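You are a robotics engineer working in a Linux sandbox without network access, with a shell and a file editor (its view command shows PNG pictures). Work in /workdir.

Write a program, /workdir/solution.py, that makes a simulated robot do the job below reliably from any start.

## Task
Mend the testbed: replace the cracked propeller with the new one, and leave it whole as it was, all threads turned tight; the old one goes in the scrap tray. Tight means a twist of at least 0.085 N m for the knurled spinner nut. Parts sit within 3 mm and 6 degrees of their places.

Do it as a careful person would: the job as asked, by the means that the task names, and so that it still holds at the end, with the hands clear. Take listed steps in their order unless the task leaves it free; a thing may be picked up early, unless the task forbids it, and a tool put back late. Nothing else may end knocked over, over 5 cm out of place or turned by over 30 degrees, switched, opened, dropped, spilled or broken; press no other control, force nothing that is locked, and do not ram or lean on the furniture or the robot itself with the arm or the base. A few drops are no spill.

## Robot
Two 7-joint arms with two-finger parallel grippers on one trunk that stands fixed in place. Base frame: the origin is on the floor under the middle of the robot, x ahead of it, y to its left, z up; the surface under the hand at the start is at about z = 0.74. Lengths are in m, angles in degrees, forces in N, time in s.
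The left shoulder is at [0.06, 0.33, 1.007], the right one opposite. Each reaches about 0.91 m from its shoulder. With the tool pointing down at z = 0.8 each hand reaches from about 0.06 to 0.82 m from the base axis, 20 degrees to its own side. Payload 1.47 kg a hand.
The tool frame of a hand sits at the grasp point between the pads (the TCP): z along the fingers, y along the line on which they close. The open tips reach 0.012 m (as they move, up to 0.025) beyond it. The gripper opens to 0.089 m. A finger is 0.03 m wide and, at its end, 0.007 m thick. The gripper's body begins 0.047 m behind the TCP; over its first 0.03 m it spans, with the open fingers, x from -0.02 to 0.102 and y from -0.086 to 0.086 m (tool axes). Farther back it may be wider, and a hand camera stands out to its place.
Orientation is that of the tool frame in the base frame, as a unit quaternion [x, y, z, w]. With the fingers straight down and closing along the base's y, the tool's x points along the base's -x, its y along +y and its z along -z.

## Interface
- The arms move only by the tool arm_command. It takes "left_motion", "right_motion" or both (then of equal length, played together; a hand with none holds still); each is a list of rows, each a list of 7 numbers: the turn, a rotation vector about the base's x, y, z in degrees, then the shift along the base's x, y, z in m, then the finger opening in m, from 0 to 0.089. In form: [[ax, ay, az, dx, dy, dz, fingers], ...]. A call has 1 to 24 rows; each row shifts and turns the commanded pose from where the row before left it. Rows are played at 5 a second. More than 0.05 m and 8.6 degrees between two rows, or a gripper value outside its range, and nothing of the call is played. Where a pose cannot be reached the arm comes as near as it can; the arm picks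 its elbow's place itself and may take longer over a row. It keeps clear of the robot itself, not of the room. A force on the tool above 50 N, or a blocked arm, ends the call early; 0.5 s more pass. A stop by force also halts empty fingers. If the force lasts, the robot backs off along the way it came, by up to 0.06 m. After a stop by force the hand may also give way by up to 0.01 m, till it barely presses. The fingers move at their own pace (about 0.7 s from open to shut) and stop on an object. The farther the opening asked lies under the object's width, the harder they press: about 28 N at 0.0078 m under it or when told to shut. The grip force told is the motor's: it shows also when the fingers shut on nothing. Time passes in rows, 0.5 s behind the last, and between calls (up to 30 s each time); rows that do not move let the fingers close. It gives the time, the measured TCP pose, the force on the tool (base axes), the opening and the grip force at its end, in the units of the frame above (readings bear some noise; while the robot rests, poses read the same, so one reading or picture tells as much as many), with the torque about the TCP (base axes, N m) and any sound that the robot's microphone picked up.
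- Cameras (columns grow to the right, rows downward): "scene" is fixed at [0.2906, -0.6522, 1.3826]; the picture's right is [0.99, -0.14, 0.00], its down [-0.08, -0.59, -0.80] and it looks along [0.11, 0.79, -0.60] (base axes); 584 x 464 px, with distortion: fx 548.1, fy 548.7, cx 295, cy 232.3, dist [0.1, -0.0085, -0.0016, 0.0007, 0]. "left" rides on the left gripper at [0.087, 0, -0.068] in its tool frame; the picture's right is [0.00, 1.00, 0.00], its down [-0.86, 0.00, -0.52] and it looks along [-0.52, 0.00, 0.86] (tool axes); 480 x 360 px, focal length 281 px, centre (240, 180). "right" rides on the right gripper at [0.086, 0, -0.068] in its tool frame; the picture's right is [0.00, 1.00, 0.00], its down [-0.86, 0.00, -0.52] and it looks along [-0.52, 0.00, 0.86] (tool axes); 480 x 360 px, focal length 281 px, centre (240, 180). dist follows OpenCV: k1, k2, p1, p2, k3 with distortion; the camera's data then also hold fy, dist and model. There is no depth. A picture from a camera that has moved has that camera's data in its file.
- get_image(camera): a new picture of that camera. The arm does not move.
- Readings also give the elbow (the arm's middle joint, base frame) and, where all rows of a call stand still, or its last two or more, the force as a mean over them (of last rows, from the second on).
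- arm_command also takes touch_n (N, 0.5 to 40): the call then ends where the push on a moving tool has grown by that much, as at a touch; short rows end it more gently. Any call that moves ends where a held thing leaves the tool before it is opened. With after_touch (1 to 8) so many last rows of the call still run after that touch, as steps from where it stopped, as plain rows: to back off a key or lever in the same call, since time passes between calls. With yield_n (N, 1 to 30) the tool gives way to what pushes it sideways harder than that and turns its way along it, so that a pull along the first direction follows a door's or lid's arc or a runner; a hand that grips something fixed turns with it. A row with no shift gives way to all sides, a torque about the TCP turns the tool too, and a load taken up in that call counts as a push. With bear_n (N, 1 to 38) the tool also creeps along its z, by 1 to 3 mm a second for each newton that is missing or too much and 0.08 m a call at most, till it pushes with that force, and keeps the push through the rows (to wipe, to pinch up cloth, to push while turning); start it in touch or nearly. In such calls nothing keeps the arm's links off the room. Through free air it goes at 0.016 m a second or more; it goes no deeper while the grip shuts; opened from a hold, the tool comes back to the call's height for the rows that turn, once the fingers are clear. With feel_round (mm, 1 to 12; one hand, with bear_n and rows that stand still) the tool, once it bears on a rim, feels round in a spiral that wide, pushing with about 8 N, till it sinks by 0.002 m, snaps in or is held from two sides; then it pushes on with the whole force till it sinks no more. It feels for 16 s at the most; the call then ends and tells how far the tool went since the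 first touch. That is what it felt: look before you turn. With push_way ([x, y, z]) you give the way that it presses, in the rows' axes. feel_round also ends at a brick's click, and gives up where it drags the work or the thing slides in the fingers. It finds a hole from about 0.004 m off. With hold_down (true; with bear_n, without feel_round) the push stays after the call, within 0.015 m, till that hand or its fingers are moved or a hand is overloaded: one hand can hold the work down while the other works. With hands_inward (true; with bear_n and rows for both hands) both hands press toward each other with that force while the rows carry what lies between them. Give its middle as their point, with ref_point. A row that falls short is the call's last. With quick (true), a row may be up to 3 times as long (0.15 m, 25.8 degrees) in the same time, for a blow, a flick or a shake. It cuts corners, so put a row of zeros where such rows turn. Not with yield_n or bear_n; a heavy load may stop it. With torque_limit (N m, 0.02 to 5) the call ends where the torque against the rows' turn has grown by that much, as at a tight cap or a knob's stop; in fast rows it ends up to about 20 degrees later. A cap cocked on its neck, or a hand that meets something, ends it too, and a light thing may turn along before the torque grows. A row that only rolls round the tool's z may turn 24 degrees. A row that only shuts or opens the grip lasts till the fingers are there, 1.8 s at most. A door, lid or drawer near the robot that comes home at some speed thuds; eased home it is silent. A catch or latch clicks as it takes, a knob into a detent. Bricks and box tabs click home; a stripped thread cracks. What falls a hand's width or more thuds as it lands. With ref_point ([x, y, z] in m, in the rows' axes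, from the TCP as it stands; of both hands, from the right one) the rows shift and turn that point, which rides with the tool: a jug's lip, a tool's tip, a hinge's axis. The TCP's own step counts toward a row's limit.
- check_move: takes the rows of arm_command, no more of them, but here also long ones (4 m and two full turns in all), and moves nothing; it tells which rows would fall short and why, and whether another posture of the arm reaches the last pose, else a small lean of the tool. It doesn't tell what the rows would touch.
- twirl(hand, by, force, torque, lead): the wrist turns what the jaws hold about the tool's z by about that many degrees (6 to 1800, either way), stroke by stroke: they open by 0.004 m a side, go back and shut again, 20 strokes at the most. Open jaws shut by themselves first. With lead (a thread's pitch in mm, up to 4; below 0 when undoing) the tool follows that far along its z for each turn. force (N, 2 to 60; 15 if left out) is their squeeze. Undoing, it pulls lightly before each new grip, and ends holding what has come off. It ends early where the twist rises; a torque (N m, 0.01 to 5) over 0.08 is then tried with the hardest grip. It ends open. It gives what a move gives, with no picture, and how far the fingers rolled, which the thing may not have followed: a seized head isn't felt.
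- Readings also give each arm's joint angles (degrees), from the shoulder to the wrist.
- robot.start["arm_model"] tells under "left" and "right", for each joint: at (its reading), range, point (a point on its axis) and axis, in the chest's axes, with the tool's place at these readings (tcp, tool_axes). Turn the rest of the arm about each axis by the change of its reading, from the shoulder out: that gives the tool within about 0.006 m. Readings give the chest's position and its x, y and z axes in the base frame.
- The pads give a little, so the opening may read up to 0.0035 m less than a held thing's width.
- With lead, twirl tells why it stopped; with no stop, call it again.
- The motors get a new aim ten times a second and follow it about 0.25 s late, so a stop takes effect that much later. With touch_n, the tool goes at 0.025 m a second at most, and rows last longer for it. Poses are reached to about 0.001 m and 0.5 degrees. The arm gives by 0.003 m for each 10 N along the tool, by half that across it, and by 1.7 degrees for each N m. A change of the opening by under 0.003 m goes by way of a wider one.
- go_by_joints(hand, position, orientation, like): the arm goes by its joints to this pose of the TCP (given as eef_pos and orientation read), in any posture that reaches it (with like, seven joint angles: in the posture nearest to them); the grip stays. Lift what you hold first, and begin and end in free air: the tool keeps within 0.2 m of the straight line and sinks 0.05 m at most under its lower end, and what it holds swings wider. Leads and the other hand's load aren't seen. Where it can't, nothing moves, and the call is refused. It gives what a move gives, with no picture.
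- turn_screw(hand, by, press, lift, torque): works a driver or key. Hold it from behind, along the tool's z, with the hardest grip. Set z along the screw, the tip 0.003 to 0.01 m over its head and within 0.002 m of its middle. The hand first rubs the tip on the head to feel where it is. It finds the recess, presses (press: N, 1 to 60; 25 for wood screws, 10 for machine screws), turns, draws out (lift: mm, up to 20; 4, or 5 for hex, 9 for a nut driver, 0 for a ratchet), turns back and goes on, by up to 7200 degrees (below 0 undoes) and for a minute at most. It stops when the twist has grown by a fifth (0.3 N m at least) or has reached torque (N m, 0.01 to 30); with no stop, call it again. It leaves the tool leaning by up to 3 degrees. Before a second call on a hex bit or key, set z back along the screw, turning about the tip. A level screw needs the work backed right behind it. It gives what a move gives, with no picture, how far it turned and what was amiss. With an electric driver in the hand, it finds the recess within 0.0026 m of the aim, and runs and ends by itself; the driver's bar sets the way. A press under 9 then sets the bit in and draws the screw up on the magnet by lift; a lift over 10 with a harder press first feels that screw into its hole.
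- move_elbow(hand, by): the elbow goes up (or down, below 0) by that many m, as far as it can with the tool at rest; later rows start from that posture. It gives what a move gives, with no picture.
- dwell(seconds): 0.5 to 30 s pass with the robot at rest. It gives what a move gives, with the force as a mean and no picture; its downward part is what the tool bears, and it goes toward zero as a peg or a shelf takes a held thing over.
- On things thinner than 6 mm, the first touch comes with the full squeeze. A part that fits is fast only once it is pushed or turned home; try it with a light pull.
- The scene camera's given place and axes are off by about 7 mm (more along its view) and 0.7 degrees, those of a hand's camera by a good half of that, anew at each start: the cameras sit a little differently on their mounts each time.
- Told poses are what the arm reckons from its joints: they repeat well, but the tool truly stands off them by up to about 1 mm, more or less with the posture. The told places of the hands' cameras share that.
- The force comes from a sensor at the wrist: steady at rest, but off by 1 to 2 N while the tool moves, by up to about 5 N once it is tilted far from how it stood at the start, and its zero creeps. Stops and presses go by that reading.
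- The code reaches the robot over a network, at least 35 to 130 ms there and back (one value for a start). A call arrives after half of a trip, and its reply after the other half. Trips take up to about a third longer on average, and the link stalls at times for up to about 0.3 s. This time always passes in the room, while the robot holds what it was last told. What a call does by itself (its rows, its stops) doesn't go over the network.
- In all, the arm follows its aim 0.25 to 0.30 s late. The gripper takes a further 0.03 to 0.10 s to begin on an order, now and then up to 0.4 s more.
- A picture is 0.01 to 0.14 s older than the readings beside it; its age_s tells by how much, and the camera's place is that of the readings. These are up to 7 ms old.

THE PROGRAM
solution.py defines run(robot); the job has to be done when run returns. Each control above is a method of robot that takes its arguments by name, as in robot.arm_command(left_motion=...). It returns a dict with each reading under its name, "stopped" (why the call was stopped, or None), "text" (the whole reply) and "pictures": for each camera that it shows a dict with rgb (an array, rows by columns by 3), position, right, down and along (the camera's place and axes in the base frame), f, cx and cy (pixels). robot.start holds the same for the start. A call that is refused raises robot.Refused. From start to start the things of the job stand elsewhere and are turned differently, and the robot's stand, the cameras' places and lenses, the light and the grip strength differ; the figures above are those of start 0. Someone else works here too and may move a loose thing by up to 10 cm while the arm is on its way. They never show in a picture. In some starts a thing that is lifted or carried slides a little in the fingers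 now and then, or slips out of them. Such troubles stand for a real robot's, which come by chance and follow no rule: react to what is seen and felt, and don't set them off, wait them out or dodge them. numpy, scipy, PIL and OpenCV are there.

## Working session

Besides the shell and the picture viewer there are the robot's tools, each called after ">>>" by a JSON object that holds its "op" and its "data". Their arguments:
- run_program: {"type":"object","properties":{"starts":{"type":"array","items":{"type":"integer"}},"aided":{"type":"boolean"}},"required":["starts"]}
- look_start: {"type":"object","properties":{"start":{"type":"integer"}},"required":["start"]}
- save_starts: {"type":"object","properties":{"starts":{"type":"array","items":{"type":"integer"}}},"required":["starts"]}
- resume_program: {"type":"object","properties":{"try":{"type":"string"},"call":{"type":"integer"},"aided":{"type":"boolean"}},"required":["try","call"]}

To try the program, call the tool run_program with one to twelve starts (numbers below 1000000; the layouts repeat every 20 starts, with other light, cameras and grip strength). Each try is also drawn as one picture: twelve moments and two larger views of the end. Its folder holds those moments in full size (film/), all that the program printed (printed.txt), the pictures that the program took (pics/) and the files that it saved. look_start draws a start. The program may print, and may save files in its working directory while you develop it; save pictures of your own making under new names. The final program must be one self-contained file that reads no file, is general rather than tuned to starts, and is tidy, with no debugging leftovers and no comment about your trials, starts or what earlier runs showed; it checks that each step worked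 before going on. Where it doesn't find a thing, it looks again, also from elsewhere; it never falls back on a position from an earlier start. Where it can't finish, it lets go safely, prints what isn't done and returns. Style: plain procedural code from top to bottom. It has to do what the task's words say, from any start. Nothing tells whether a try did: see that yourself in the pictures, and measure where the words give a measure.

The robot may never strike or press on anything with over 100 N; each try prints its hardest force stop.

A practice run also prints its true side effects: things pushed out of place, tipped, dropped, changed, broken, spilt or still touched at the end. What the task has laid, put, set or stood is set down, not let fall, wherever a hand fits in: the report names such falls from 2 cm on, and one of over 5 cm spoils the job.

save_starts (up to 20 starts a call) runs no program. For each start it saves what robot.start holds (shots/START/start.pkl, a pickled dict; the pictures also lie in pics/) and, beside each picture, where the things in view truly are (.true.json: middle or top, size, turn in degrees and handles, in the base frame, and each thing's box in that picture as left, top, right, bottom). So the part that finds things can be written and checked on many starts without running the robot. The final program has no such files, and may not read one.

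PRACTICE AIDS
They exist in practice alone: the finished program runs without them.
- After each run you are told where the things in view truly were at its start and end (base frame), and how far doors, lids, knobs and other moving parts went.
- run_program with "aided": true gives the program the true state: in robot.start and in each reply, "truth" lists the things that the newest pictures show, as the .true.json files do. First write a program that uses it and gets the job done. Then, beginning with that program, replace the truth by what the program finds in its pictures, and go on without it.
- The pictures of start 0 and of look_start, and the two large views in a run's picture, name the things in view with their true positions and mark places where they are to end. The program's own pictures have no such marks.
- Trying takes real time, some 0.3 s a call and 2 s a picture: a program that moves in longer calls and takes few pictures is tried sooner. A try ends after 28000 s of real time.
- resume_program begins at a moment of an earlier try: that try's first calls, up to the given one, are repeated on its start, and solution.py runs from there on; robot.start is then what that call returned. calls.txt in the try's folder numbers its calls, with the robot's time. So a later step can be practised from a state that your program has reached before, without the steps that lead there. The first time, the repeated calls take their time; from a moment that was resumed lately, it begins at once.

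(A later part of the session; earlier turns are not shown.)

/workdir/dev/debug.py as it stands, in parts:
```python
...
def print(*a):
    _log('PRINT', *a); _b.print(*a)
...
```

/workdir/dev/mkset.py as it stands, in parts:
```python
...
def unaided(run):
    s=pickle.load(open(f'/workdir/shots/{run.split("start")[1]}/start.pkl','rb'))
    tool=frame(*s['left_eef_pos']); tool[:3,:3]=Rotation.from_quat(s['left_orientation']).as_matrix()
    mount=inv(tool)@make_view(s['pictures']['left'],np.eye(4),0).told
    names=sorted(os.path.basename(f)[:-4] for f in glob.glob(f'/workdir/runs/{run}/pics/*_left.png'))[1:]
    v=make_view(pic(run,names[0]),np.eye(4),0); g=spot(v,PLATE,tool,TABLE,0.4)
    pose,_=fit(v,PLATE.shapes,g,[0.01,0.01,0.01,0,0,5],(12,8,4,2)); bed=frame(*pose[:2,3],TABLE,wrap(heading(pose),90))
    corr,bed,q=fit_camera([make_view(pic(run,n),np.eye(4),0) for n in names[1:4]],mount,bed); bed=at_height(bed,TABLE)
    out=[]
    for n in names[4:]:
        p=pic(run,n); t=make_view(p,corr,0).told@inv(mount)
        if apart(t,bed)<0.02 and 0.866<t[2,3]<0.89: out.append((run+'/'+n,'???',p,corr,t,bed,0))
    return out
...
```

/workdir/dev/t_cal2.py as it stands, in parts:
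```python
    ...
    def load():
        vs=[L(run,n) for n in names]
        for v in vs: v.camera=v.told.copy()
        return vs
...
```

>>> {"op": "run_program", "data": {"starts": [1010,1011,1012,1013,1014,1015,1016,1017,1018,1019]}}

```text
start 1010: the program ran to its end; ended at 724 s after 274 calls; force stops 0; side effects: none; picture: runs/049_start1010/film.png
truly, at the start (base frame, m): new propeller middle [0.312, -0.153, 0.756], turned -102.0 degrees; thick washer middle [0.413, 0.1, 0.815], turned -90.0 degrees; wire guard middle [0.413, 0.1, 0.833], turned -90.0 degrees; knurled spinner nut middle [0.413, 0.1, 0.83], turned -90.0 degrees; cracked propeller middle [0.413, 0.1, 0.806], turned -90.0 degrees; scrap top [0.425, -0.119, 0.744], turned -80.0 degrees; scrap tray middle [0.425, -0.119, 0.751], turned -80.0 degrees; propeller block middle [0.312, -0.153, 0.748], turned -102.0 degrees; motor carton middle [0.338, -0.34, 0.75], turned -84.0 degrees; teal mailer left inner wall middle [0.349, -0.449, 0.741], turned to -0.0 degrees (shut 90.0, open 0.0)
truly, at the end (base frame, m): new propeller middle [0.413, 0.1, 0.806], turned -90.0 degrees; thick washer middle [0.413, 0.1, 0.815], turned -90.0 degrees; wire guard middle [0.413, 0.1, 0.833], turned -90.0 degrees; knurled spinner nut middle [0.413, 0.1, 0.83], turned 112.0 degrees; teal mailer left front ear middle [0.271, -0.529, 0.741], turned to -0.0 degrees (shut 90.0, open 0.0); teal mailer left wall top middle [0.349, -0.482, 0.741], turned to -0.0 degrees (shut 90.0, open 0.0); teal mailer left inner wall middle [0.349, -0.449, 0.741], turned to -0.0 degrees (shut 90.0, open 0.0); teal mailer left outer wall middle [0.349, -0.516, 0.741], turned to -0.0 degrees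 (shut 90.0, open 0.0); teal mailer front wall middle [0.269, -0.63, 0.741], turned to 0.0 degrees (shut 90.0, open 0.0); teal mailer left back ear middle [0.426, -0.529, 0.741], turned to 0.0 degrees (shut 90.0, open 0.0); teal mailer middle [0.349, -0.63, 0.741], turned -90.0 degrees; teal mailer back wall middle [0.428, -0.63, 0.741], turned to -0.0 degrees (shut 90.0, open 0.0); teal mailer left lid wing middle [0.506, -0.536, 0.741], turned to 0.0 degrees (shut 90.0, open 0.0); teal mailer right front ear middle [0.271, -0.731, 0.741], turned to -0.0 degrees (shut 90.0, open 0.0); teal mailer lid middle [0.506, -0.63, 0.741], turned to -0.0 degrees (shut 90.0, open 0.0); teal mailer right outer wall middle [0.349, -0.744, 0.741], turned to -0.0 degrees (shut 90.0, open 0.0)
truly, parts that move: teal mailer left inner wall turns from 90 (shut) to 0 (open) degrees: -0 at the start, -0 to -0 on the way, -0 at the end; teal mailer left front ear turns from 90 (shut) to 0 (open) degrees: -0 at the start, -0 to -0 on the way, -0 at the end; teal mailer left wall top turns from 90 (shut) to 0 (open) degrees: -0 at the start, -0 to -0 on the way, -0 at the end; teal mailer left outer wall turns from 90 (shut) to 0 (open) degrees: -0 at the start, -0 to -0 on the way, -0 at the end; teal mailer front wall turns from 90 (shut) to 0 (open) degrees: 0 at the start, 0 to 0 on the way, 0 at the end; teal mailer left back ear turns from 90 (shut) to 0 (open) degrees: 0 at the start, 0 to 0 on the way, 0 at the end; teal mailer back wall turns from 90 (shut) to 0 (open) degrees: -0 at the start, -0 to -0 on the way, -0 at the end; teal mailer left lid wing turns from 90 (shut) to 0 (open) degrees: 0 at the start, 0 to 0 on the way, 0 at the end
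The testbed is mended.

start 1011: the program ran to its end; ended at 774 s after 299 calls; force stops 0; side effects: none; picture: runs/049_start1011/film.png
truly, at the start (base frame, m): new propeller middle [0.409, -0.209, 0.756], turned -79.0 degrees; thick washer middle [0.513, 0.05, 0.815], turned -90.0 degrees; wire guard middle [0.513, 0.05, 0.833], turned -90.0 degrees; knurled spinner nut middle [0.513, 0.05, 0.83], turned -90.0 degrees; cracked propeller middle [0.513, 0.05, 0.806], turned -90.0 degrees; scrap top [0.548, -0.18, 0.744], turned -90.0 degrees; propeller block middle [0.409, -0.209, 0.748], turned -79.0 degrees; scrap tray middle [0.548, -0.18, 0.751], turned -90.0 degrees
truly, at the end (base frame, m): new propeller middle [0.513, 0.051, 0.806], turned -90.0 degrees; thick washer middle [0.513, 0.05, 0.815], turned 114.0 degrees; wire guard middle [0.513, 0.05, 0.833], turned -90.0 degrees; knurled spinner nut middle [0.513, 0.05, 0.83], turned 112.0 degrees; cracked propeller middle [0.548, -0.179, 0.748], turned -90.0 degrees; scrap top [0.548, -0.18, 0.744], turned -90.0 degrees; green plug middle [0.41, 0.52, 0.746], turned -180.0 degrees; teal mailer left front ear middle [0.371, -0.579, 0.741], turned to -0.0 degrees (shut 90.0, open 0.0); teal mailer left inner wall middle [0.449, -0.499, 0.741], turned to -0.0 degrees (shut 90.0, open 0.0); blue plug middle [0.465, 0.487, 0.746], turned -180.0 degrees; teal mailer left wall top middle [0.449, -0.532, 0.741], turned to -0.0 degrees (shut 90.0, open 0.0); teal mailer left outer wall middle [0.449, -0.566, 0.741], turned to -0.0 degrees (shut 90.0, open 0.0); teal mailer front wall middle [0.37, -0.68, 0.741], turned to 0.0 degrees (shut 90.0, open 0.0); red plug middle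 [0.52, 0.532, 0.746], turned -180.0 degrees; teal mailer middle [0.449, -0.68, 0.741], turned -90.0 degrees; teal mailer left back ear middle [0.527, -0.579, 0.741], turned to 0.0 degrees (shut 90.0, open 0.0)
truly, parts that move: teal mailer left inner wall turns from 90 (shut) to 0 (open) degrees: -0 at the start, -0 to -0 on the way, -0 at the end; teal mailer left wall top turns from 90 (shut) to 0 (open) degrees: -0 at the start, -0 to -0 on the way, -0 at the end; teal mailer left outer wall turns from 90 (shut) to 0 (open) degrees: -0 at the start, -0 to -0 on the way, -0 at the end; teal mailer left back ear turns from 90 (shut) to 0 (open) degrees: 0 at the start, 0 to 0 on the way, 0 at the end; teal mailer left front ear turns from 90 (shut) to 0 (open) degrees: -0 at the start, -0 to -0 on the way, -0 at the end; teal mailer front wall turns from 90 (shut) to 0 (open) degrees: 0 at the start, 0 to 0 on the way, 0 at the end
Mishap: the washer has slipped out
The testbed is mended.

start 1012: the program ran to its end; ended at 738 s after 278 calls; force stops 0; side effects: none; picture: runs/049_start1012/film.png
truly, at the start (base frame, m): new propeller middle [0.36, -0.041, 0.756], turned -82.0 degrees; thick washer middle [0.513, 0.05, 0.815], turned -90.0 degrees; wire guard middle [0.513, 0.05, 0.833], turned -90.0 degrees; knurled spinner nut middle [0.513, 0.05, 0.83], turned -90.0 degrees; cracked propeller middle [0.513, 0.05, 0.806], turned -90.0 degrees; scrap top [0.548, -0.18, 0.744], turned -90.0 degrees; propeller block middle [0.36, -0.041, 0.748], turned -82.0 degrees; scrap tray middle [0.548, -0.18, 0.751], turned -90.0 degrees; motor carton middle [0.438, -0.39, 0.75], turned -84.0 degrees
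truly, at the end (base frame, m): new propeller middle [0.513, 0.051, 0.806], turned -90.0 degrees; thick washer middle [0.513, 0.05, 0.815], turned -90.0 degrees; wire guard middle [0.513, 0.05, 0.833], turned -90.0 degrees; knurled spinner nut middle [0.513, 0.05, 0.83], turned 111.0 degrees; cracked propeller middle [0.548, -0.179, 0.748], turned -90.0 degrees; scrap top [0.548, -0.18, 0.744], turned -90.0 degrees; teal mailer left front ear middle [0.371, -0.579, 0.741], turned to -0.0 degrees (shut 90.0, open 0.0); motor carton middle [0.438, -0.39, 0.75], turned -84.0 degrees; teal mailer left inner wall middle [0.449, -0.499, 0.741], turned to -0.0 degrees (shut 90.0, open 0.0); teal mailer left wall top middle [0.449, -0.532, 0.741], turned to -0.0 degrees (shut 90.0, open 0.0); teal mailer left outer wall middle [0.449, -0.566, 0.741], turned to -0.0 degrees (shut 90.0, open 0.0); teal mailer front wall middle [0.37, -0.68, 0.741], turned to 0.0 degrees (shut 90.0, open 0.0); teal mailer middle [0.449, -0.68, 0.741], turned -90.0 degrees; teal mailer left back ear middle [0.527, -0.579, 0.741], turned to 0.0 degrees (shut 90.0, open 0.0)
truly, parts that move: teal mailer left front ear turns from 90 (shut) to 0 (open) degrees: -0 at the start, -0 to -0 on the way, -0 at the end; teal mailer left inner wall turns from 90 (shut) to 0 (open) degrees: -0 at the start, -0 to -0 on the way, -0 at the end; teal mailer left wall top turns from 90 (shut) to 0 (open) degrees: -0 at the start, -0 to -0 on the way, -0 at the end; teal mailer left outer wall turns from 90 (shut) to 0 (open) degrees: -0 at the start, -0 to -0 on the way, -0 at the end; teal mailer front wall turns from 90 (shut) to 0 (open) degrees: 0 at the start, 0 to 0 on the way, 0 at the end; teal mailer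 left back ear turns from 90 (shut) to 0 (open) degrees: 0 at the start, 0 to 0 on the way, 0 at the end; teal mailer left lid wing turns from 90 (shut) to 0 (open) degrees: 0 at the start, 0 to 0 on the way, 0 at the end
The testbed is mended.

start 1013: the program ran to its end; ended at 737 s after 275 calls; force stops 0; side effects: none; picture: runs/049_start1013/film.png
truly, at the start (base frame, m): new propeller middle [0.266, -0.04, 0.756], turned -118.0 degrees; thick washer middle [0.413, 0.15, 0.815], turned -90.0 degrees; wire guard middle [0.413, 0.15, 0.833], turned -90.0 degrees; knurled spinner nut middle [0.413, 0.15, 0.83], turned -90.0 degrees; cracked propeller middle [0.413, 0.15, 0.806], turned -90.0 degrees; scrap top [0.448, -0.08, 0.744], turned -90.0 degrees; propeller block middle [0.266, -0.04, 0.748], turned -118.0 degrees; scrap tray middle [0.448, -0.08, 0.751], turned -90.0 degrees; testbed leaflet middle [0.679, 0.169, 0.873], turned -86.0 degrees
truly, at the end (base frame, m): new propeller middle [0.413, 0.15, 0.806], turned -90.0 degrees; thick washer middle [0.413, 0.15, 0.815], turned -132.0 degrees; wire guard middle [0.413, 0.15, 0.833], turned -90.0 degrees; knurled spinner nut middle [0.413, 0.15, 0.83], turned 111.0 degrees; cracked propeller middle [0.448, -0.078, 0.748], turned -90.0 degrees; scrap top [0.448, -0.08, 0.744], turned -90.0 degrees; teal mailer left front ear middle [0.271, -0.479, 0.741], turned to -0.0 degrees (shut 90.0, open 0.0); teal mailer left outer wall middle [0.349, -0.466, 0.741], turned to -0.0 degrees (shut 90.0, open 0.0); teal mailer left wall top middle [0.349, -0.432, 0.741], turned to -0.0 degrees (shut 90.0, open 0.0); teal mailer front wall middle [0.27, -0.58, 0.741], turned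 to 0.0 degrees (shut 90.0, open 0.0); teal mailer left inner wall middle [0.349, -0.399, 0.741], turned to -0.0 degrees (shut 90.0, open 0.0); teal mailer middle [0.349, -0.58, 0.741], turned -90.0 degrees; teal mailer left back ear middle [0.427, -0.479, 0.741], turned to 0.0 degrees (shut 90.0, open 0.0); teal mailer back wall middle [0.428, -0.58, 0.741], turned to -0.0 degrees (shut 90.0, open 0.0); motor carton middle [0.338, -0.29, 0.75], turned -84.0 degrees; teal mailer right front ear middle [0.271, -0.681, 0.741], turned to -0.0 degrees (shut 90.0, open 0.0)
truly, parts that move: teal mailer left outer wall turns from 90 (shut) to 0 (open) degrees: -0 at the start, -0 to -0 on the way, -0 at the end; teal mailer left wall top turns from 90 (shut) to 0 (open) degrees: -0 at the start, -0 to -0 on the way, -0 at the end; teal mailer left inner wall turns from 90 (shut) to 0 (open) degrees: -0 at the start, -0 to -0 on the way, -0 at the end; teal mailer left back ear turns from 90 (shut) to 0 (open) degrees: 0 at the start, 0 to 0 on the way, 0 at the end; teal mailer back wall turns from 90 (shut) to 0 (open) degrees: -0 at the start, -0 to -0 on the way, -0 at the end; teal mailer left lid wing turns from 90 (shut) to 0 (open) degrees: 0 at the start, 0 to 0 on the way, 0 at the end; teal mailer lid turns from 90 (shut) to 0 (open) degrees: -0 at the start, -0 to -0 on the way, -0 at the end; teal mailer left front ear turns from 90 (shut) to 0 (open) degrees: -0 at the start, -0 to -0 on the way, -0 at the end
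The testbed is mended.

start 1014: the program ran to its end; ended at 713 s after 274 calls; force stops 0; side effects: none; picture: runs/049_start1014/film.png
truly, at the start (base frame, m): new propeller middle [0.244, -0.087, 0.756], turned -97.0 degrees; thick washer middle [0.413, 0.1, 0.815], turned -90.0 degrees; wire guard middle [0.413, 0.1, 0.833], turned -90.0 degrees; knurled spinner nut middle [0.413, 0.1, 0.83], turned -90.0 degrees; cracked propeller middle [0.413, 0.1, 0.806], turned -90.0 degrees; scrap top [0.448, -0.13, 0.744], turned -90.0 degrees; scrap tray middle [0.448, -0.13, 0.751], turned -90.0 degrees; propeller block middle [0.244, -0.087, 0.748], turned -97.0 degrees; motor carton middle [0.338, -0.34, 0.75], turned -84.0 degrees; testbed leaflet middle [0.681, -0.003, 0.873], turned -80.0 degrees
truly, at the end (base frame, m): new propeller middle [0.413, 0.1, 0.806], turned -90.0 degrees; thick washer middle [0.413, 0.1, 0.815], turned -91.0 degrees; wire guard middle [0.413, 0.1, 0.833], turned -90.0 degrees; knurled spinner nut middle [0.413, 0.1, 0.83], turned 112.0 degrees; teal mailer left front ear middle [0.271, -0.529, 0.741], turned to -0.0 degrees (shut 90.0, open 0.0); teal mailer left wall top middle [0.349, -0.482, 0.741], turned to -0.0 degrees (shut 90.0, open 0.0); green plug middle [0.31, 0.57, 0.746], turned 180.0 degrees; teal mailer left inner wall middle [0.349, -0.449, 0.741], turned to -0.0 degrees (shut 90.0, open 0.0); teal mailer left outer wall middle [0.349, -0.516, 0.741], turned to -0.0 degrees (shut 90.0, open 0.0); blue plug middle [0.365, 0.537, 0.746], turned 180.0 degrees; teal mailer front wall middle [0.269, -0.63, 0.741], turned to 0.0 degrees (shut 90.0, open 0.0); teal mailer left back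 ear middle [0.426, -0.529, 0.741], turned to 0.0 degrees (shut 90.0, open 0.0); red plug middle [0.42, 0.582, 0.746], turned 180.0 degrees; teal mailer middle [0.349, -0.63, 0.741], turned -90.0 degrees; yellow plug middle [0.475, 0.52, 0.746], turned 180.0 degrees; teal mailer back wall middle [0.428, -0.63, 0.741], turned to -0.0 degrees (shut 90.0, open 0.0)
truly, parts that move: teal mailer left inner wall turns from 90 (shut) to 0 (open) degrees: -0 at the start, -0 to -0 on the way, -0 at the end; teal mailer left front ear turns from 90 (shut) to 0 (open) degrees: -0 at the start, -0 to -0 on the way, -0 at the end; teal mailer left wall top turns from 90 (shut) to 0 (open) degrees: -0 at the start, -0 to -0 on the way, -0 at the end; teal mailer left outer wall turns from 90 (shut) to 0 (open) degrees: -0 at the start, -0 to -0 on the way, -0 at the end; teal mailer front wall turns from 90 (shut) to 0 (open) degrees: 0 at the start, 0 to 0 on the way, 0 at the end; teal mailer left back ear turns from 90 (shut) to 0 (open) degrees: 0 at the start, 0 to 0 on the way, 0 at the end; teal mailer back wall turns from 90 (shut) to 0 (open) degrees: -0 at the start, -0 to -0 on the way, -0 at the end
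The testbed is mended.

start 1015: the program ran to its end; ended at 725 s after 275 calls; force stops 0; side effects: none; picture: runs/049_start1015/film.png
truly, at the start (base frame, m): new propeller middle [0.394, -0.09, 0.756], turned -73.0 degrees; thick washer middle [0.463, 0.15, 0.815], turned -90.0 degrees; wire guard middle [0.463, 0.15, 0.833], turned -90.0 degrees; knurled spinner nut middle [0.463, 0.15, 0.83], turned -90.0 degrees; cracked propeller middle [0.463, 0.15, 0.806], turned -90.0 degrees; scrap top [0.498, -0.08, 0.744], turned -90.0 degrees; propeller block middle [0.394, -0.09, 0.748], turned -73.0 degrees; scrap tray middle [0.498, -0.08, 0.751], turned -90.0 degrees; motor carton middle [0.388, -0.29, 0.75], turned -84.0 degrees; teal mailer left inner wall middle [0.399, -0.399, 0.741], turned to -0.0 degrees (shut 90.0, open 0.0)
truly, at the end (base frame, m): new propeller middle [0.463, 0.149, 0.806], turned -90.0 degrees; thick washer middle [0.463, 0.15, 0.815], turned -90.0 degrees; wire guard middle [0.463, 0.15, 0.833], turned -90.0 degrees; knurled spinner nut middle [0.463, 0.15, 0.83], turned 111.0 degrees; cracked propeller middle [0.499, -0.08, 0.748], turned -90.0 degrees; scrap top [0.498, -0.08, 0.744], turned -90.0 degrees; teal mailer left front ear middle [0.321, -0.479, 0.741], turned to -0.0 degrees (shut 90.0, open 0.0); teal mailer front wall middle [0.319, -0.58, 0.741], turned to 0.0 degrees (shut 90.0, open 0.0); teal mailer left outer wall middle [0.399, -0.466, 0.741], turned to -0.0 degrees (shut 90.0, open 0.0); teal mailer left wall top middle [0.399, -0.432, 0.741], turned to -0.0 degrees (shut 90.0, open 0.0); teal mailer left inner wall middle [0.399, -0.399, 0.741], turned to -0.0 degrees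 (shut 90.0, open 0.0); green plug middle [0.36, 0.62, 0.746], turned 180.0 degrees; teal mailer middle [0.399, -0.58, 0.741], turned -90.0 degrees; blue plug middle [0.415, 0.587, 0.746], turned 180.0 degrees; motor carton middle [0.388, -0.29, 0.75], turned -84.0 degrees; teal mailer right front ear middle [0.321, -0.681, 0.741], turned to -0.0 degrees (shut 90.0, open 0.0)
truly, parts that move: teal mailer left inner wall turns from 90 (shut) to 0 (open) degrees: -0 at the start, -0 to -0 on the way, -0 at the end; teal mailer left wall top turns from 90 (shut) to 0 (open) degrees: -0 at the start, -0 to -0 on the way, -0 at the end; teal mailer left lid wing turns from 90 (shut) to 0 (open) degrees: 0 at the start, 0 to 0 on the way, 0 at the end; teal mailer left front ear turns from 90 (shut) to 0 (open) degrees: -0 at the start, -0 to -0 on the way, -0 at the end; teal mailer front wall turns from 90 (shut) to 0 (open) degrees: 0 at the start, 0 to 0 on the way, 0 at the end; teal mailer left outer wall turns from 90 (shut) to 0 (open) degrees: -0 at the start, -0 to -0 on the way, -0 at the end; teal mailer right front ear turns from 90 (shut) to 0 (open) degrees: -0 at the start, -0 to -0 on the way, -0 at the end
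The testbed is mended.

start 1016: the program ran to its end; ended at 744 s after 277 calls; force stops 0; side effects: none; picture: runs/049_start1016/film.png
truly, at the start (base frame, m): new propeller middle [0.334, -0.216, 0.756], turned -84.0 degrees; thick washer middle [0.413, 0.0, 0.815], turned -90.0 degrees; wire guard middle [0.413, 0.0, 0.833], turned -90.0 degrees; knurled spinner nut middle [0.413, 0.0, 0.83], turned -90.0 degrees; cracked propeller middle [0.413, 0.0, 0.806], turned -90.0 degrees; scrap top [0.448, -0.23, 0.744], turned -90.0 degrees; scrap tray middle [0.448, -0.23, 0.751], turned -90.0 degrees; testbed leaflet middle [0.637, 0.014, 0.873], turned -89.0 degrees; propeller block middle [0.334, -0.216, 0.748], turned -84.0 degrees; motor carton middle [0.338, -0.44, 0.75], turned -84.0 degrees
truly, at the end (base frame, m): new propeller middle [0.413, 0.001, 0.806], turned -90.0 degrees; thick washer middle [0.413, 0.0, 0.815], turned -89.0 degrees; wire guard middle [0.413, 0.001, 0.833], turned -90.0 degrees; knurled spinner nut middle [0.413, 0.0, 0.83], turned 111.0 degrees; cracked propeller middle [0.449, -0.228, 0.748], turned -90.0 degrees; scrap top [0.45, -0.23, 0.744], turned -90.0 degrees; motor carton middle [0.338, -0.44, 0.75], turned -84.0 degrees; teal mailer left inner wall middle [0.349, -0.549, 0.741], turned to -0.0 degrees (shut 90.0, open 0.0); teal mailer left wall top middle [0.349, -0.582, 0.741], turned to -0.0 degrees (shut 90.0, open 0.0); teal mailer left front ear middle [0.271, -0.629, 0.741], turned to -0.0 degrees (shut 90.0, open 0.0); teal mailer left outer wall middle [0.349, -0.616, 0.741], turned to -0.0 degrees (shut 90.0, open 0.0); teal mailer left back ear middle [0.427, -0.629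, 0.741], turned to 0.0 degrees (shut 90.0, open 0.0); teal mailer front wall middle [0.27, -0.73, 0.741], turned to 0.0 degrees (shut 90.0, open 0.0); teal mailer middle [0.349, -0.73, 0.741], turned -90.0 degrees; propeller block middle [0.334, -0.216, 0.748], turned -84.0 degrees; teal mailer left lid wing middle [0.506, -0.636, 0.741], turned to 0.0 degrees (shut 90.0, open 0.0)
truly, parts that move: teal mailer left inner wall turns from 90 (shut) to 0 (open) degrees: -0 at the start, -0 to -0 on the way, -0 at the end; teal mailer left wall top turns from 90 (shut) to 0 (open) degrees: -0 at the start, -0 to -0 on the way, -0 at the end; teal mailer left front ear turns from 90 (shut) to 0 (open) degrees: -0 at the start, -0 to -0 on the way, -0 at the end; teal mailer left outer wall turns from 90 (shut) to 0 (open) degrees: -0 at the start, -0 to -0 on the way, -0 at the end; teal mailer left back ear turns from 90 (shut) to 0 (open) degrees: 0 at the start, 0 to 0 on the way, 0 at the end; teal mailer front wall turns from 90 (shut) to 0 (open) degrees: 0 at the start, 0 to 0 on the way, 0 at the end; teal mailer left lid wing turns from 90 (shut) to 0 (open) degrees: 0 at the start, 0 to 0 on the way, 0 at the end
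The testbed is mended.

start 1017: the program ran to its end; ended at 732 s after 276 calls; force stops 0; side effects: none; picture: runs/049_start1017/film.png
truly, at the start (base frame, m): new propeller middle [0.346, 0.055, 0.756], turned -103.0 degrees; thick washer middle [0.513, 0.15, 0.815], turned -90.0 degrees; wire guard middle [0.513, 0.15, 0.833], turned -90.0 degrees; knurled spinner nut middle [0.513, 0.15, 0.83], turned -90.0 degrees; cracked propeller middle [0.513, 0.15, 0.806], turned -90.0 degrees; scrap top [0.548, -0.08, 0.744], turned -90.0 degrees; propeller block middle [0.346, 0.055, 0.748], turned -103.0 degrees; blue plug middle [0.465, 0.587, 0.746], turned -180.0 degrees; yellow plug middle [0.575, 0.57, 0.746], turned -180.0 degrees; green plug middle [0.41, 0.62, 0.746], turned -180.0 degrees; scrap tray middle [0.548, -0.08, 0.751], turned -90.0 degrees
truly, at the end (base frame, m): new propeller middle [0.513, 0.15, 0.806], turned -90.0 degrees; thick washer middle [0.513, 0.151, 0.815], turned -90.0 degrees; wire guard middle [0.513, 0.15, 0.833], turned -90.0 degrees; knurled spinner nut middle [0.513, 0.15, 0.83], turned 112.0 degrees; teal mailer left front ear middle [0.371, -0.479, 0.741], turned to -0.0 degrees (shut 90.0, open 0.0); teal mailer front wall middle [0.37, -0.58, 0.741], turned to 0.0 degrees (shut 90.0, open 0.0); teal mailer left outer wall middle [0.449, -0.466, 0.741], turned to -0.0 degrees (shut 90.0, open 0.0); green plug middle [0.41, 0.62, 0.746], turned -180.0 degrees; teal mailer middle [0.449, -0.58, 0.741], turned -90.0 degrees; teal mailer right front ear middle [0.371, -0.681, 0.741], turned to -0.0 degrees (shut 90.0, open 0.0); teal mailer back wall middle [0.528, -0.58, 0.741], turned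 to -0.0 degrees (shut 90.0, open 0.0); teal mailer right outer wall middle [0.449, -0.694, 0.741], turned to -0.0 degrees (shut 90.0, open 0.0)
truly, parts that move: teal mailer left front ear turns from 90 (shut) to 0 (open) degrees: -0 at the start, -0 to -0 on the way, -0 at the end; teal mailer left outer wall turns from 90 (shut) to 0 (open) degrees: -0 at the start, -0 to -0 on the way, -0 at the end; teal mailer left wall top turns from 90 (shut) to 0 (open) degrees: -0 at the start, -0 to -0 on the way, -0 at the end; teal mailer left inner wall turns from 90 (shut) to 0 (open) degrees: -0 at the start, -0 to -0 on the way, -0 at the end; teal mailer left back ear turns from 90 (shut) to 0 (open) degrees: 0 at the start, 0 to 0 on the way, 0 at the end; teal mailer back wall turns from 90 (shut) to 0 (open) degrees: -0 at the start, -0 to -0 on the way, -0 at the end; teal mailer front wall turns from 90 (shut) to 0 (open) degrees: 0 at the start, 0 to 0 on the way, 0 at the end; teal mailer right front ear turns from 90 (shut) to 0 (open) degrees: -0 at the start, -0 to -0 on the way, -0 at the end
The testbed is mended.

start 1018: the program ran to its end; ended at 769 s after 286 calls; force stops 0; side effects: none; picture: runs/049_start1018/film.png
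truly, at the start (base frame, m): new propeller middle [0.454, -0.136, 0.756], turned -121.0 degrees; thick washer middle [0.563, 0.1, 0.815], turned -90.0 degrees; wire guard middle [0.563, 0.1, 0.833], turned -90.0 degrees; knurled spinner nut middle [0.563, 0.1, 0.83], turned -90.0 degrees; cracked propeller middle [0.563, 0.1, 0.806], turned -90.0 degrees; scrap top [0.598, -0.13, 0.744], turned -90.0 degrees; propeller block middle [0.454, -0.136, 0.748], turned -121.0 degrees
truly, at the end (base frame, m): new propeller middle [0.563, 0.1, 0.806], turned -90.0 degrees; thick washer middle [0.562, 0.1, 0.815], turned -43.0 degrees; wire guard middle [0.563, 0.1, 0.833], turned -90.0 degrees; knurled spinner nut middle [0.563, 0.1, 0.83], turned 111.0 degrees; teal mailer left front ear middle [0.421, -0.529, 0.741], turned to -0.0 degrees (shut 90.0, open 0.0); teal mailer front wall middle [0.419, -0.63, 0.741], turned to 0.0 degrees (shut 90.0, open 0.0); teal mailer left outer wall middle [0.499, -0.516, 0.741], turned to -0.0 degrees (shut 90.0, open 0.0); teal mailer middle [0.499, -0.63, 0.741], turned -90.0 degrees; teal mailer right front ear middle [0.421, -0.731, 0.741], turned to -0.0 degrees (shut 90.0, open 0.0)
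truly, parts that move: teal mailer left front ear turns from 90 (shut) to 0 (open) degrees: -0 at the start, -0 to -0 on the way, -0 at the end; teal mailer left wall top turns from 90 (shut) to 0 (open) degrees: -0 at the start, -0 to -0 on the way, -0 at the end; teal mailer left inner wall turns from 90 (shut) to 0 (open) degrees: -0 at the start, -0 to -0 on the way, -0 at the end; teal mailer left outer wall turns from 90 (shut) to 0 (open) degrees: -0 at the start, -0 to -0 on the way, -0 at the end; teal mailer front wall turns from 90 (shut) to 0 (open) degrees: 0 at the start, 0 to 0 on the way, 0 at the end; teal mailer right front ear turns from 90 (shut) to 0 (open) degrees: -0 at the start, -0 to -0 on the way, -0 at the end
The testbed is mended.

start 1019: the program ran to its end; ended at 733 s after 279 calls; force stops 0; side effects: none; picture: runs/049_start1019/film.png
truly, at the start (base frame, m): new propeller middle [0.344, -0.111, 0.756], turned -107.0 degrees; thick washer middle [0.463, 0.1, 0.815], turned -90.0 degrees; wire guard middle [0.463, 0.1, 0.833], turned -90.0 degrees; knurled spinner nut middle [0.463, 0.1, 0.83], turned -90.0 degrees; cracked propeller middle [0.463, 0.1, 0.806], turned -90.0 degrees; scrap top [0.466, -0.133, 0.744], turned 110.0 degrees; propeller block middle [0.344, -0.111, 0.748], turned -107.0 degrees; scrap tray middle [0.466, -0.133, 0.751], turned 110.0 degrees; motor carton middle [0.388, -0.34, 0.75], turned -84.0 degrees; testbed leaflet middle [0.73, 0.052, 0.873], turned -92.0 degrees
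truly, at the end (base frame, m): new propeller middle [0.463, 0.101, 0.806], turned -90.0 degrees; thick washer middle [0.463, 0.1, 0.815], turned -90.0 degrees; wire guard middle [0.462, 0.1, 0.833], turned -90.0 degrees; knurled spinner nut middle [0.463, 0.1, 0.83], turned 111.0 degrees; teal mailer left front ear middle [0.321, -0.529, 0.741], turned to -0.0 degrees (shut 90.0, open 0.0); teal mailer left wall top middle [0.399, -0.482, 0.741], turned to -0.0 degrees (shut 90.0, open 0.0); teal mailer left inner wall middle [0.399, -0.449, 0.741], turned to -0.0 degrees (shut 90.0, open 0.0); teal mailer left outer wall middle [0.399, -0.516, 0.741], turned to -0.0 degrees (shut 90.0, open 0.0); teal mailer front wall middle [0.32, -0.63, 0.741], turned to 0.0 degrees (shut 90.0, open 0.0); teal mailer middle [0.399, -0.63, 0.741], turned -90.0 degrees; teal mailer left back ear middle [0.477, -0.529, 0.741], turned to 0.0 degrees (shut 90.0, open 0.0); teal mailer back wall middle [0.478, -0.63, 0.741], turned to -0.0 degrees (shut 90.0, open 0.0); teal mailer right front ear middle [0.321, -0.731, 0.741], turned to -0.0 degrees (shut 90.0, open 0.0); teal mailer right outer wall middle [0.399, -0.744, 0.741], turned to -0.0 degrees (shut 90.0, open 0.0)
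truly, parts that move: teal mailer left inner wall turns from 90 (shut) to 0 (open) degrees: -0 at the start, -0 to -0 on the way, -0 at the end; teal mailer left back ear turns from 90 (shut) to 0 (open) degrees: 0 at the start, 0 to 0 on the way, 0 at the end; teal mailer back wall turns from 90 (shut) to 0 (open) degrees: -0 at the start, -0 to -0 on the way, -0 at the end; teal mailer left lid wing turns from 90 (shut) to 0 (open) degrees: 0 at the start, 0 to 0 on the way, 0 at the end; teal mailer left wall top turns from 90 (shut) to 0 (open) degrees: -0 at the start, -0 to -0 on the way, -0 at the end; teal mailer left outer wall turns from 90 (shut) to 0 (open) degrees: -0 at the start, -0 to -0 on the way, -0 at the end; teal mailer left front ear turns from 90 (shut) to 0 (open) degrees: -0 at the start, -0 to -0 on the way, -0 at the end; teal mailer front wall turns from 90 (shut) to 0 (open) degrees: 0 at the start, 0 to 0 on the way, 0 at the end
The testbed is mended.
```

```bash
cd /workdir; md5sum solution.py dev/final_v7.py runs/049_start1019/solution.py; cat > /tmp/tray.py <<'E'
import glob,os,json,cv2,numpy as np
tray={1010:(.425,-.119),1014:(.448,-.13),1016:(.448,-.23),1017:(.548,-.08),1018:(.598,-.13),1019:(.466,-.133)}
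ims=[]
for s,(x,y) in tray.items():
    last=None
    for f in sorted(glob.glob(f'runs/049_start{s}/pics/*_right.json'))[1:]:
        p=json.load(open(f)); d=np.array([x,y,.746])-p['position']; z=d@p['along']
        u,v=d@p['right']/z*p['f']+240,d@p['down']/z*p['f']+180
        if z>0 and 110<u<370 and 70<v<215: last=f
    im=cv2.imread(last[:-4]+'png'); cv2.putText(im,f'{s} {os.path.basename(last)[:-5]}',(5,22),0,.7,(0,255,255),2); ims.append(im)
cv2.imwrite('dev/tray049.png',np.vstack([np.hstack(ims[:3]),np.hstack(ims[3:])]))
E
python3 /tmp/tray.py; ls runs/049_start1011/pics | grep "left.png" | sed 's/_left.png//' | tr '\n' ' '; echo; ls runs/049_start1016/pics | grep "right.png" | sed 's/_right.png//' | tr '\n' ' '
```

```text
8bb766029736de9c9ee83401d3d6b81b  solution.py
8bb766029736de9c9ee83401d3d6b81b  dev/final_v7.py
8bb766029736de9c9ee83401d3d6b81b  runs/049_start1019/solution.py
000 005 009 012 016 019 024 029 038 047 053 057 062 077 087 093 097 103 113 210 214 227 231 237 241 247 251 258 263 267 273 277 286 298 302 307 311 318 322 326 330 
000 119 122 125 128 134 138 143 148 152 159 163 171 176 181 186 192 196 203 
```

View /workdir/dev/tray049.png

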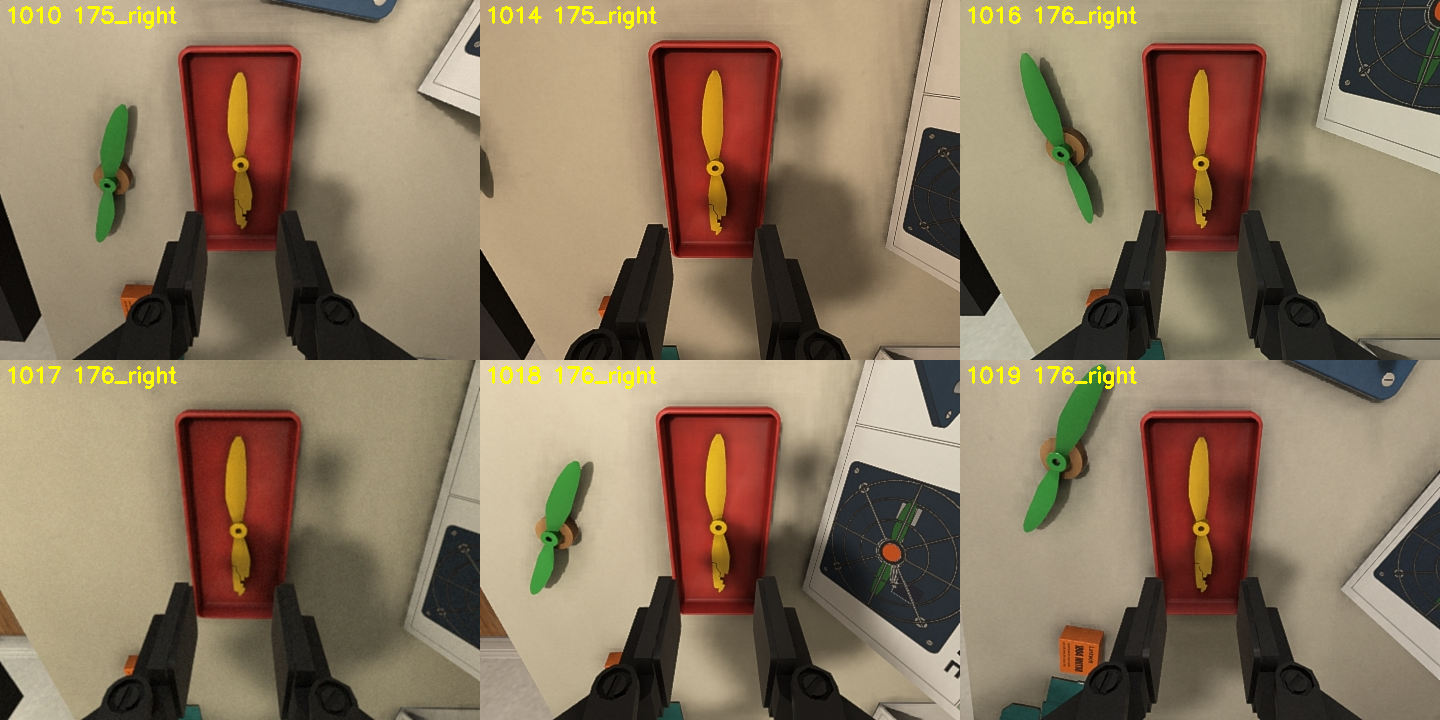

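```bash
cd /workdir; cat > /tmp/two.py <<'E'
import cv2,numpy as np
L=[(1011,n+'_left') for n in '214 227 231 237 241 247 251 258'.split()]+[(1016,n+'_right') for n in '152 163 171 186'.split()]
ims=[]
for s,n in L:
    im=cv2.resize(cv2.imread(f'runs/049_start{s}/pics/{n}.png'),(360,270)); cv2.putText(im,f'{s} {n}',(5,20),0,.6,(0,255,255),2); ims.append(im)
cv2.imwrite('dev/two049.png',np.vstack([np.hstack(ims[i:i+4]) for i in range(0,12,4)]))
E
python3 /tmp/two.py; python3 - <<'E'
import ast,re
s=open('/workdir/solution.py').read(); t=ast.parse(s)
names=[n.id for n in ast.walk(t) if isinstance(n,ast.Name) and isinstance(n.ctx,ast.Load)]
defs=[n.name for n in t.body if isinstance(n,(ast.FunctionDef,ast.ClassDef))]+[x.id for n in t.body if isinstance(n,ast.Assign) for tt in n.targets for x in ast.walk(tt) if isinstance(x,ast.Name)]
print('unused:',[d for d in defs if d not in names and d!='run'],'| longest',max(map(len,s.split('\n'))),'| io:',re.findall(r'open\(|pickle|imwrite|imread|truth',s))
E
```

```text
unused: [] | longest 119 | io: []
```

View /workdir/dev/two049.png

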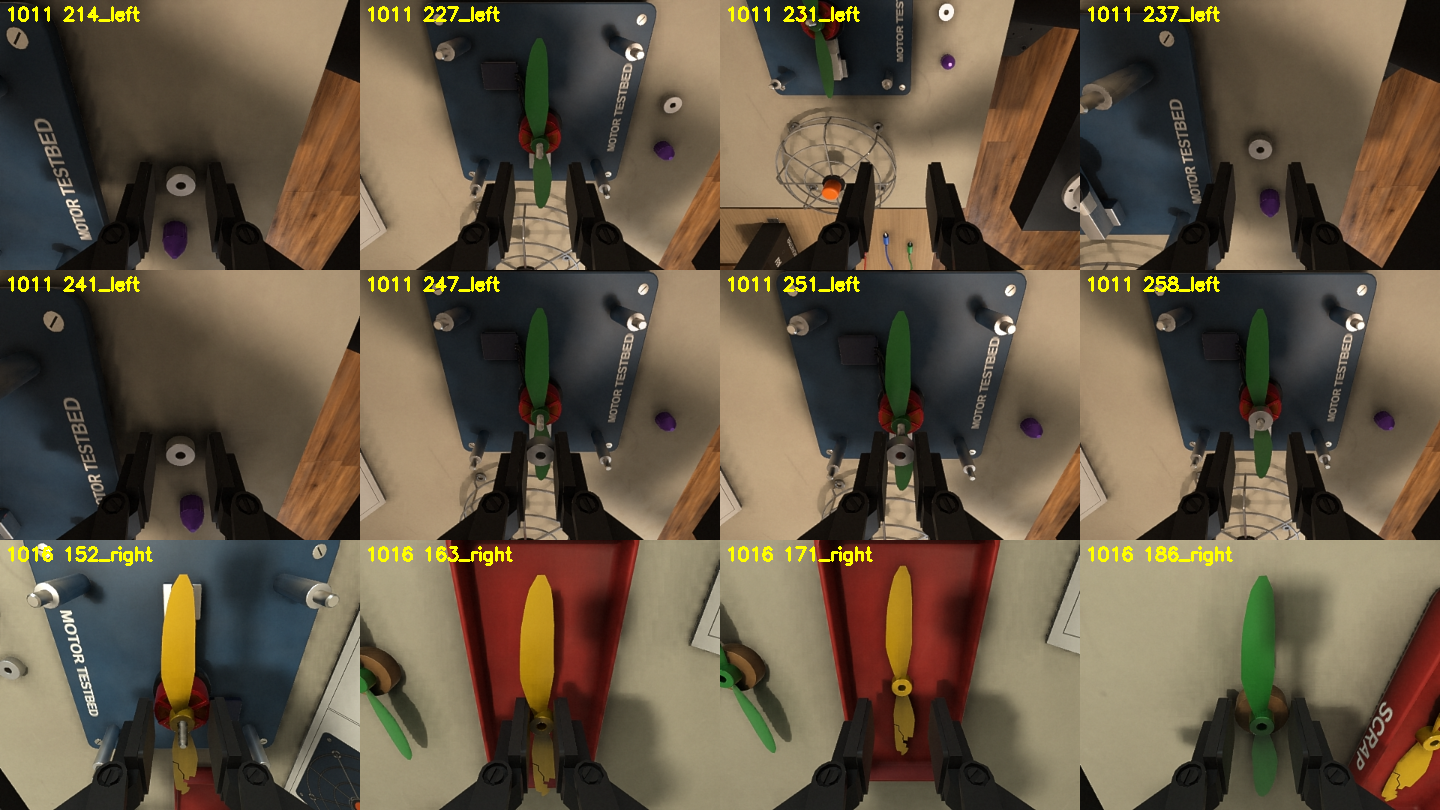

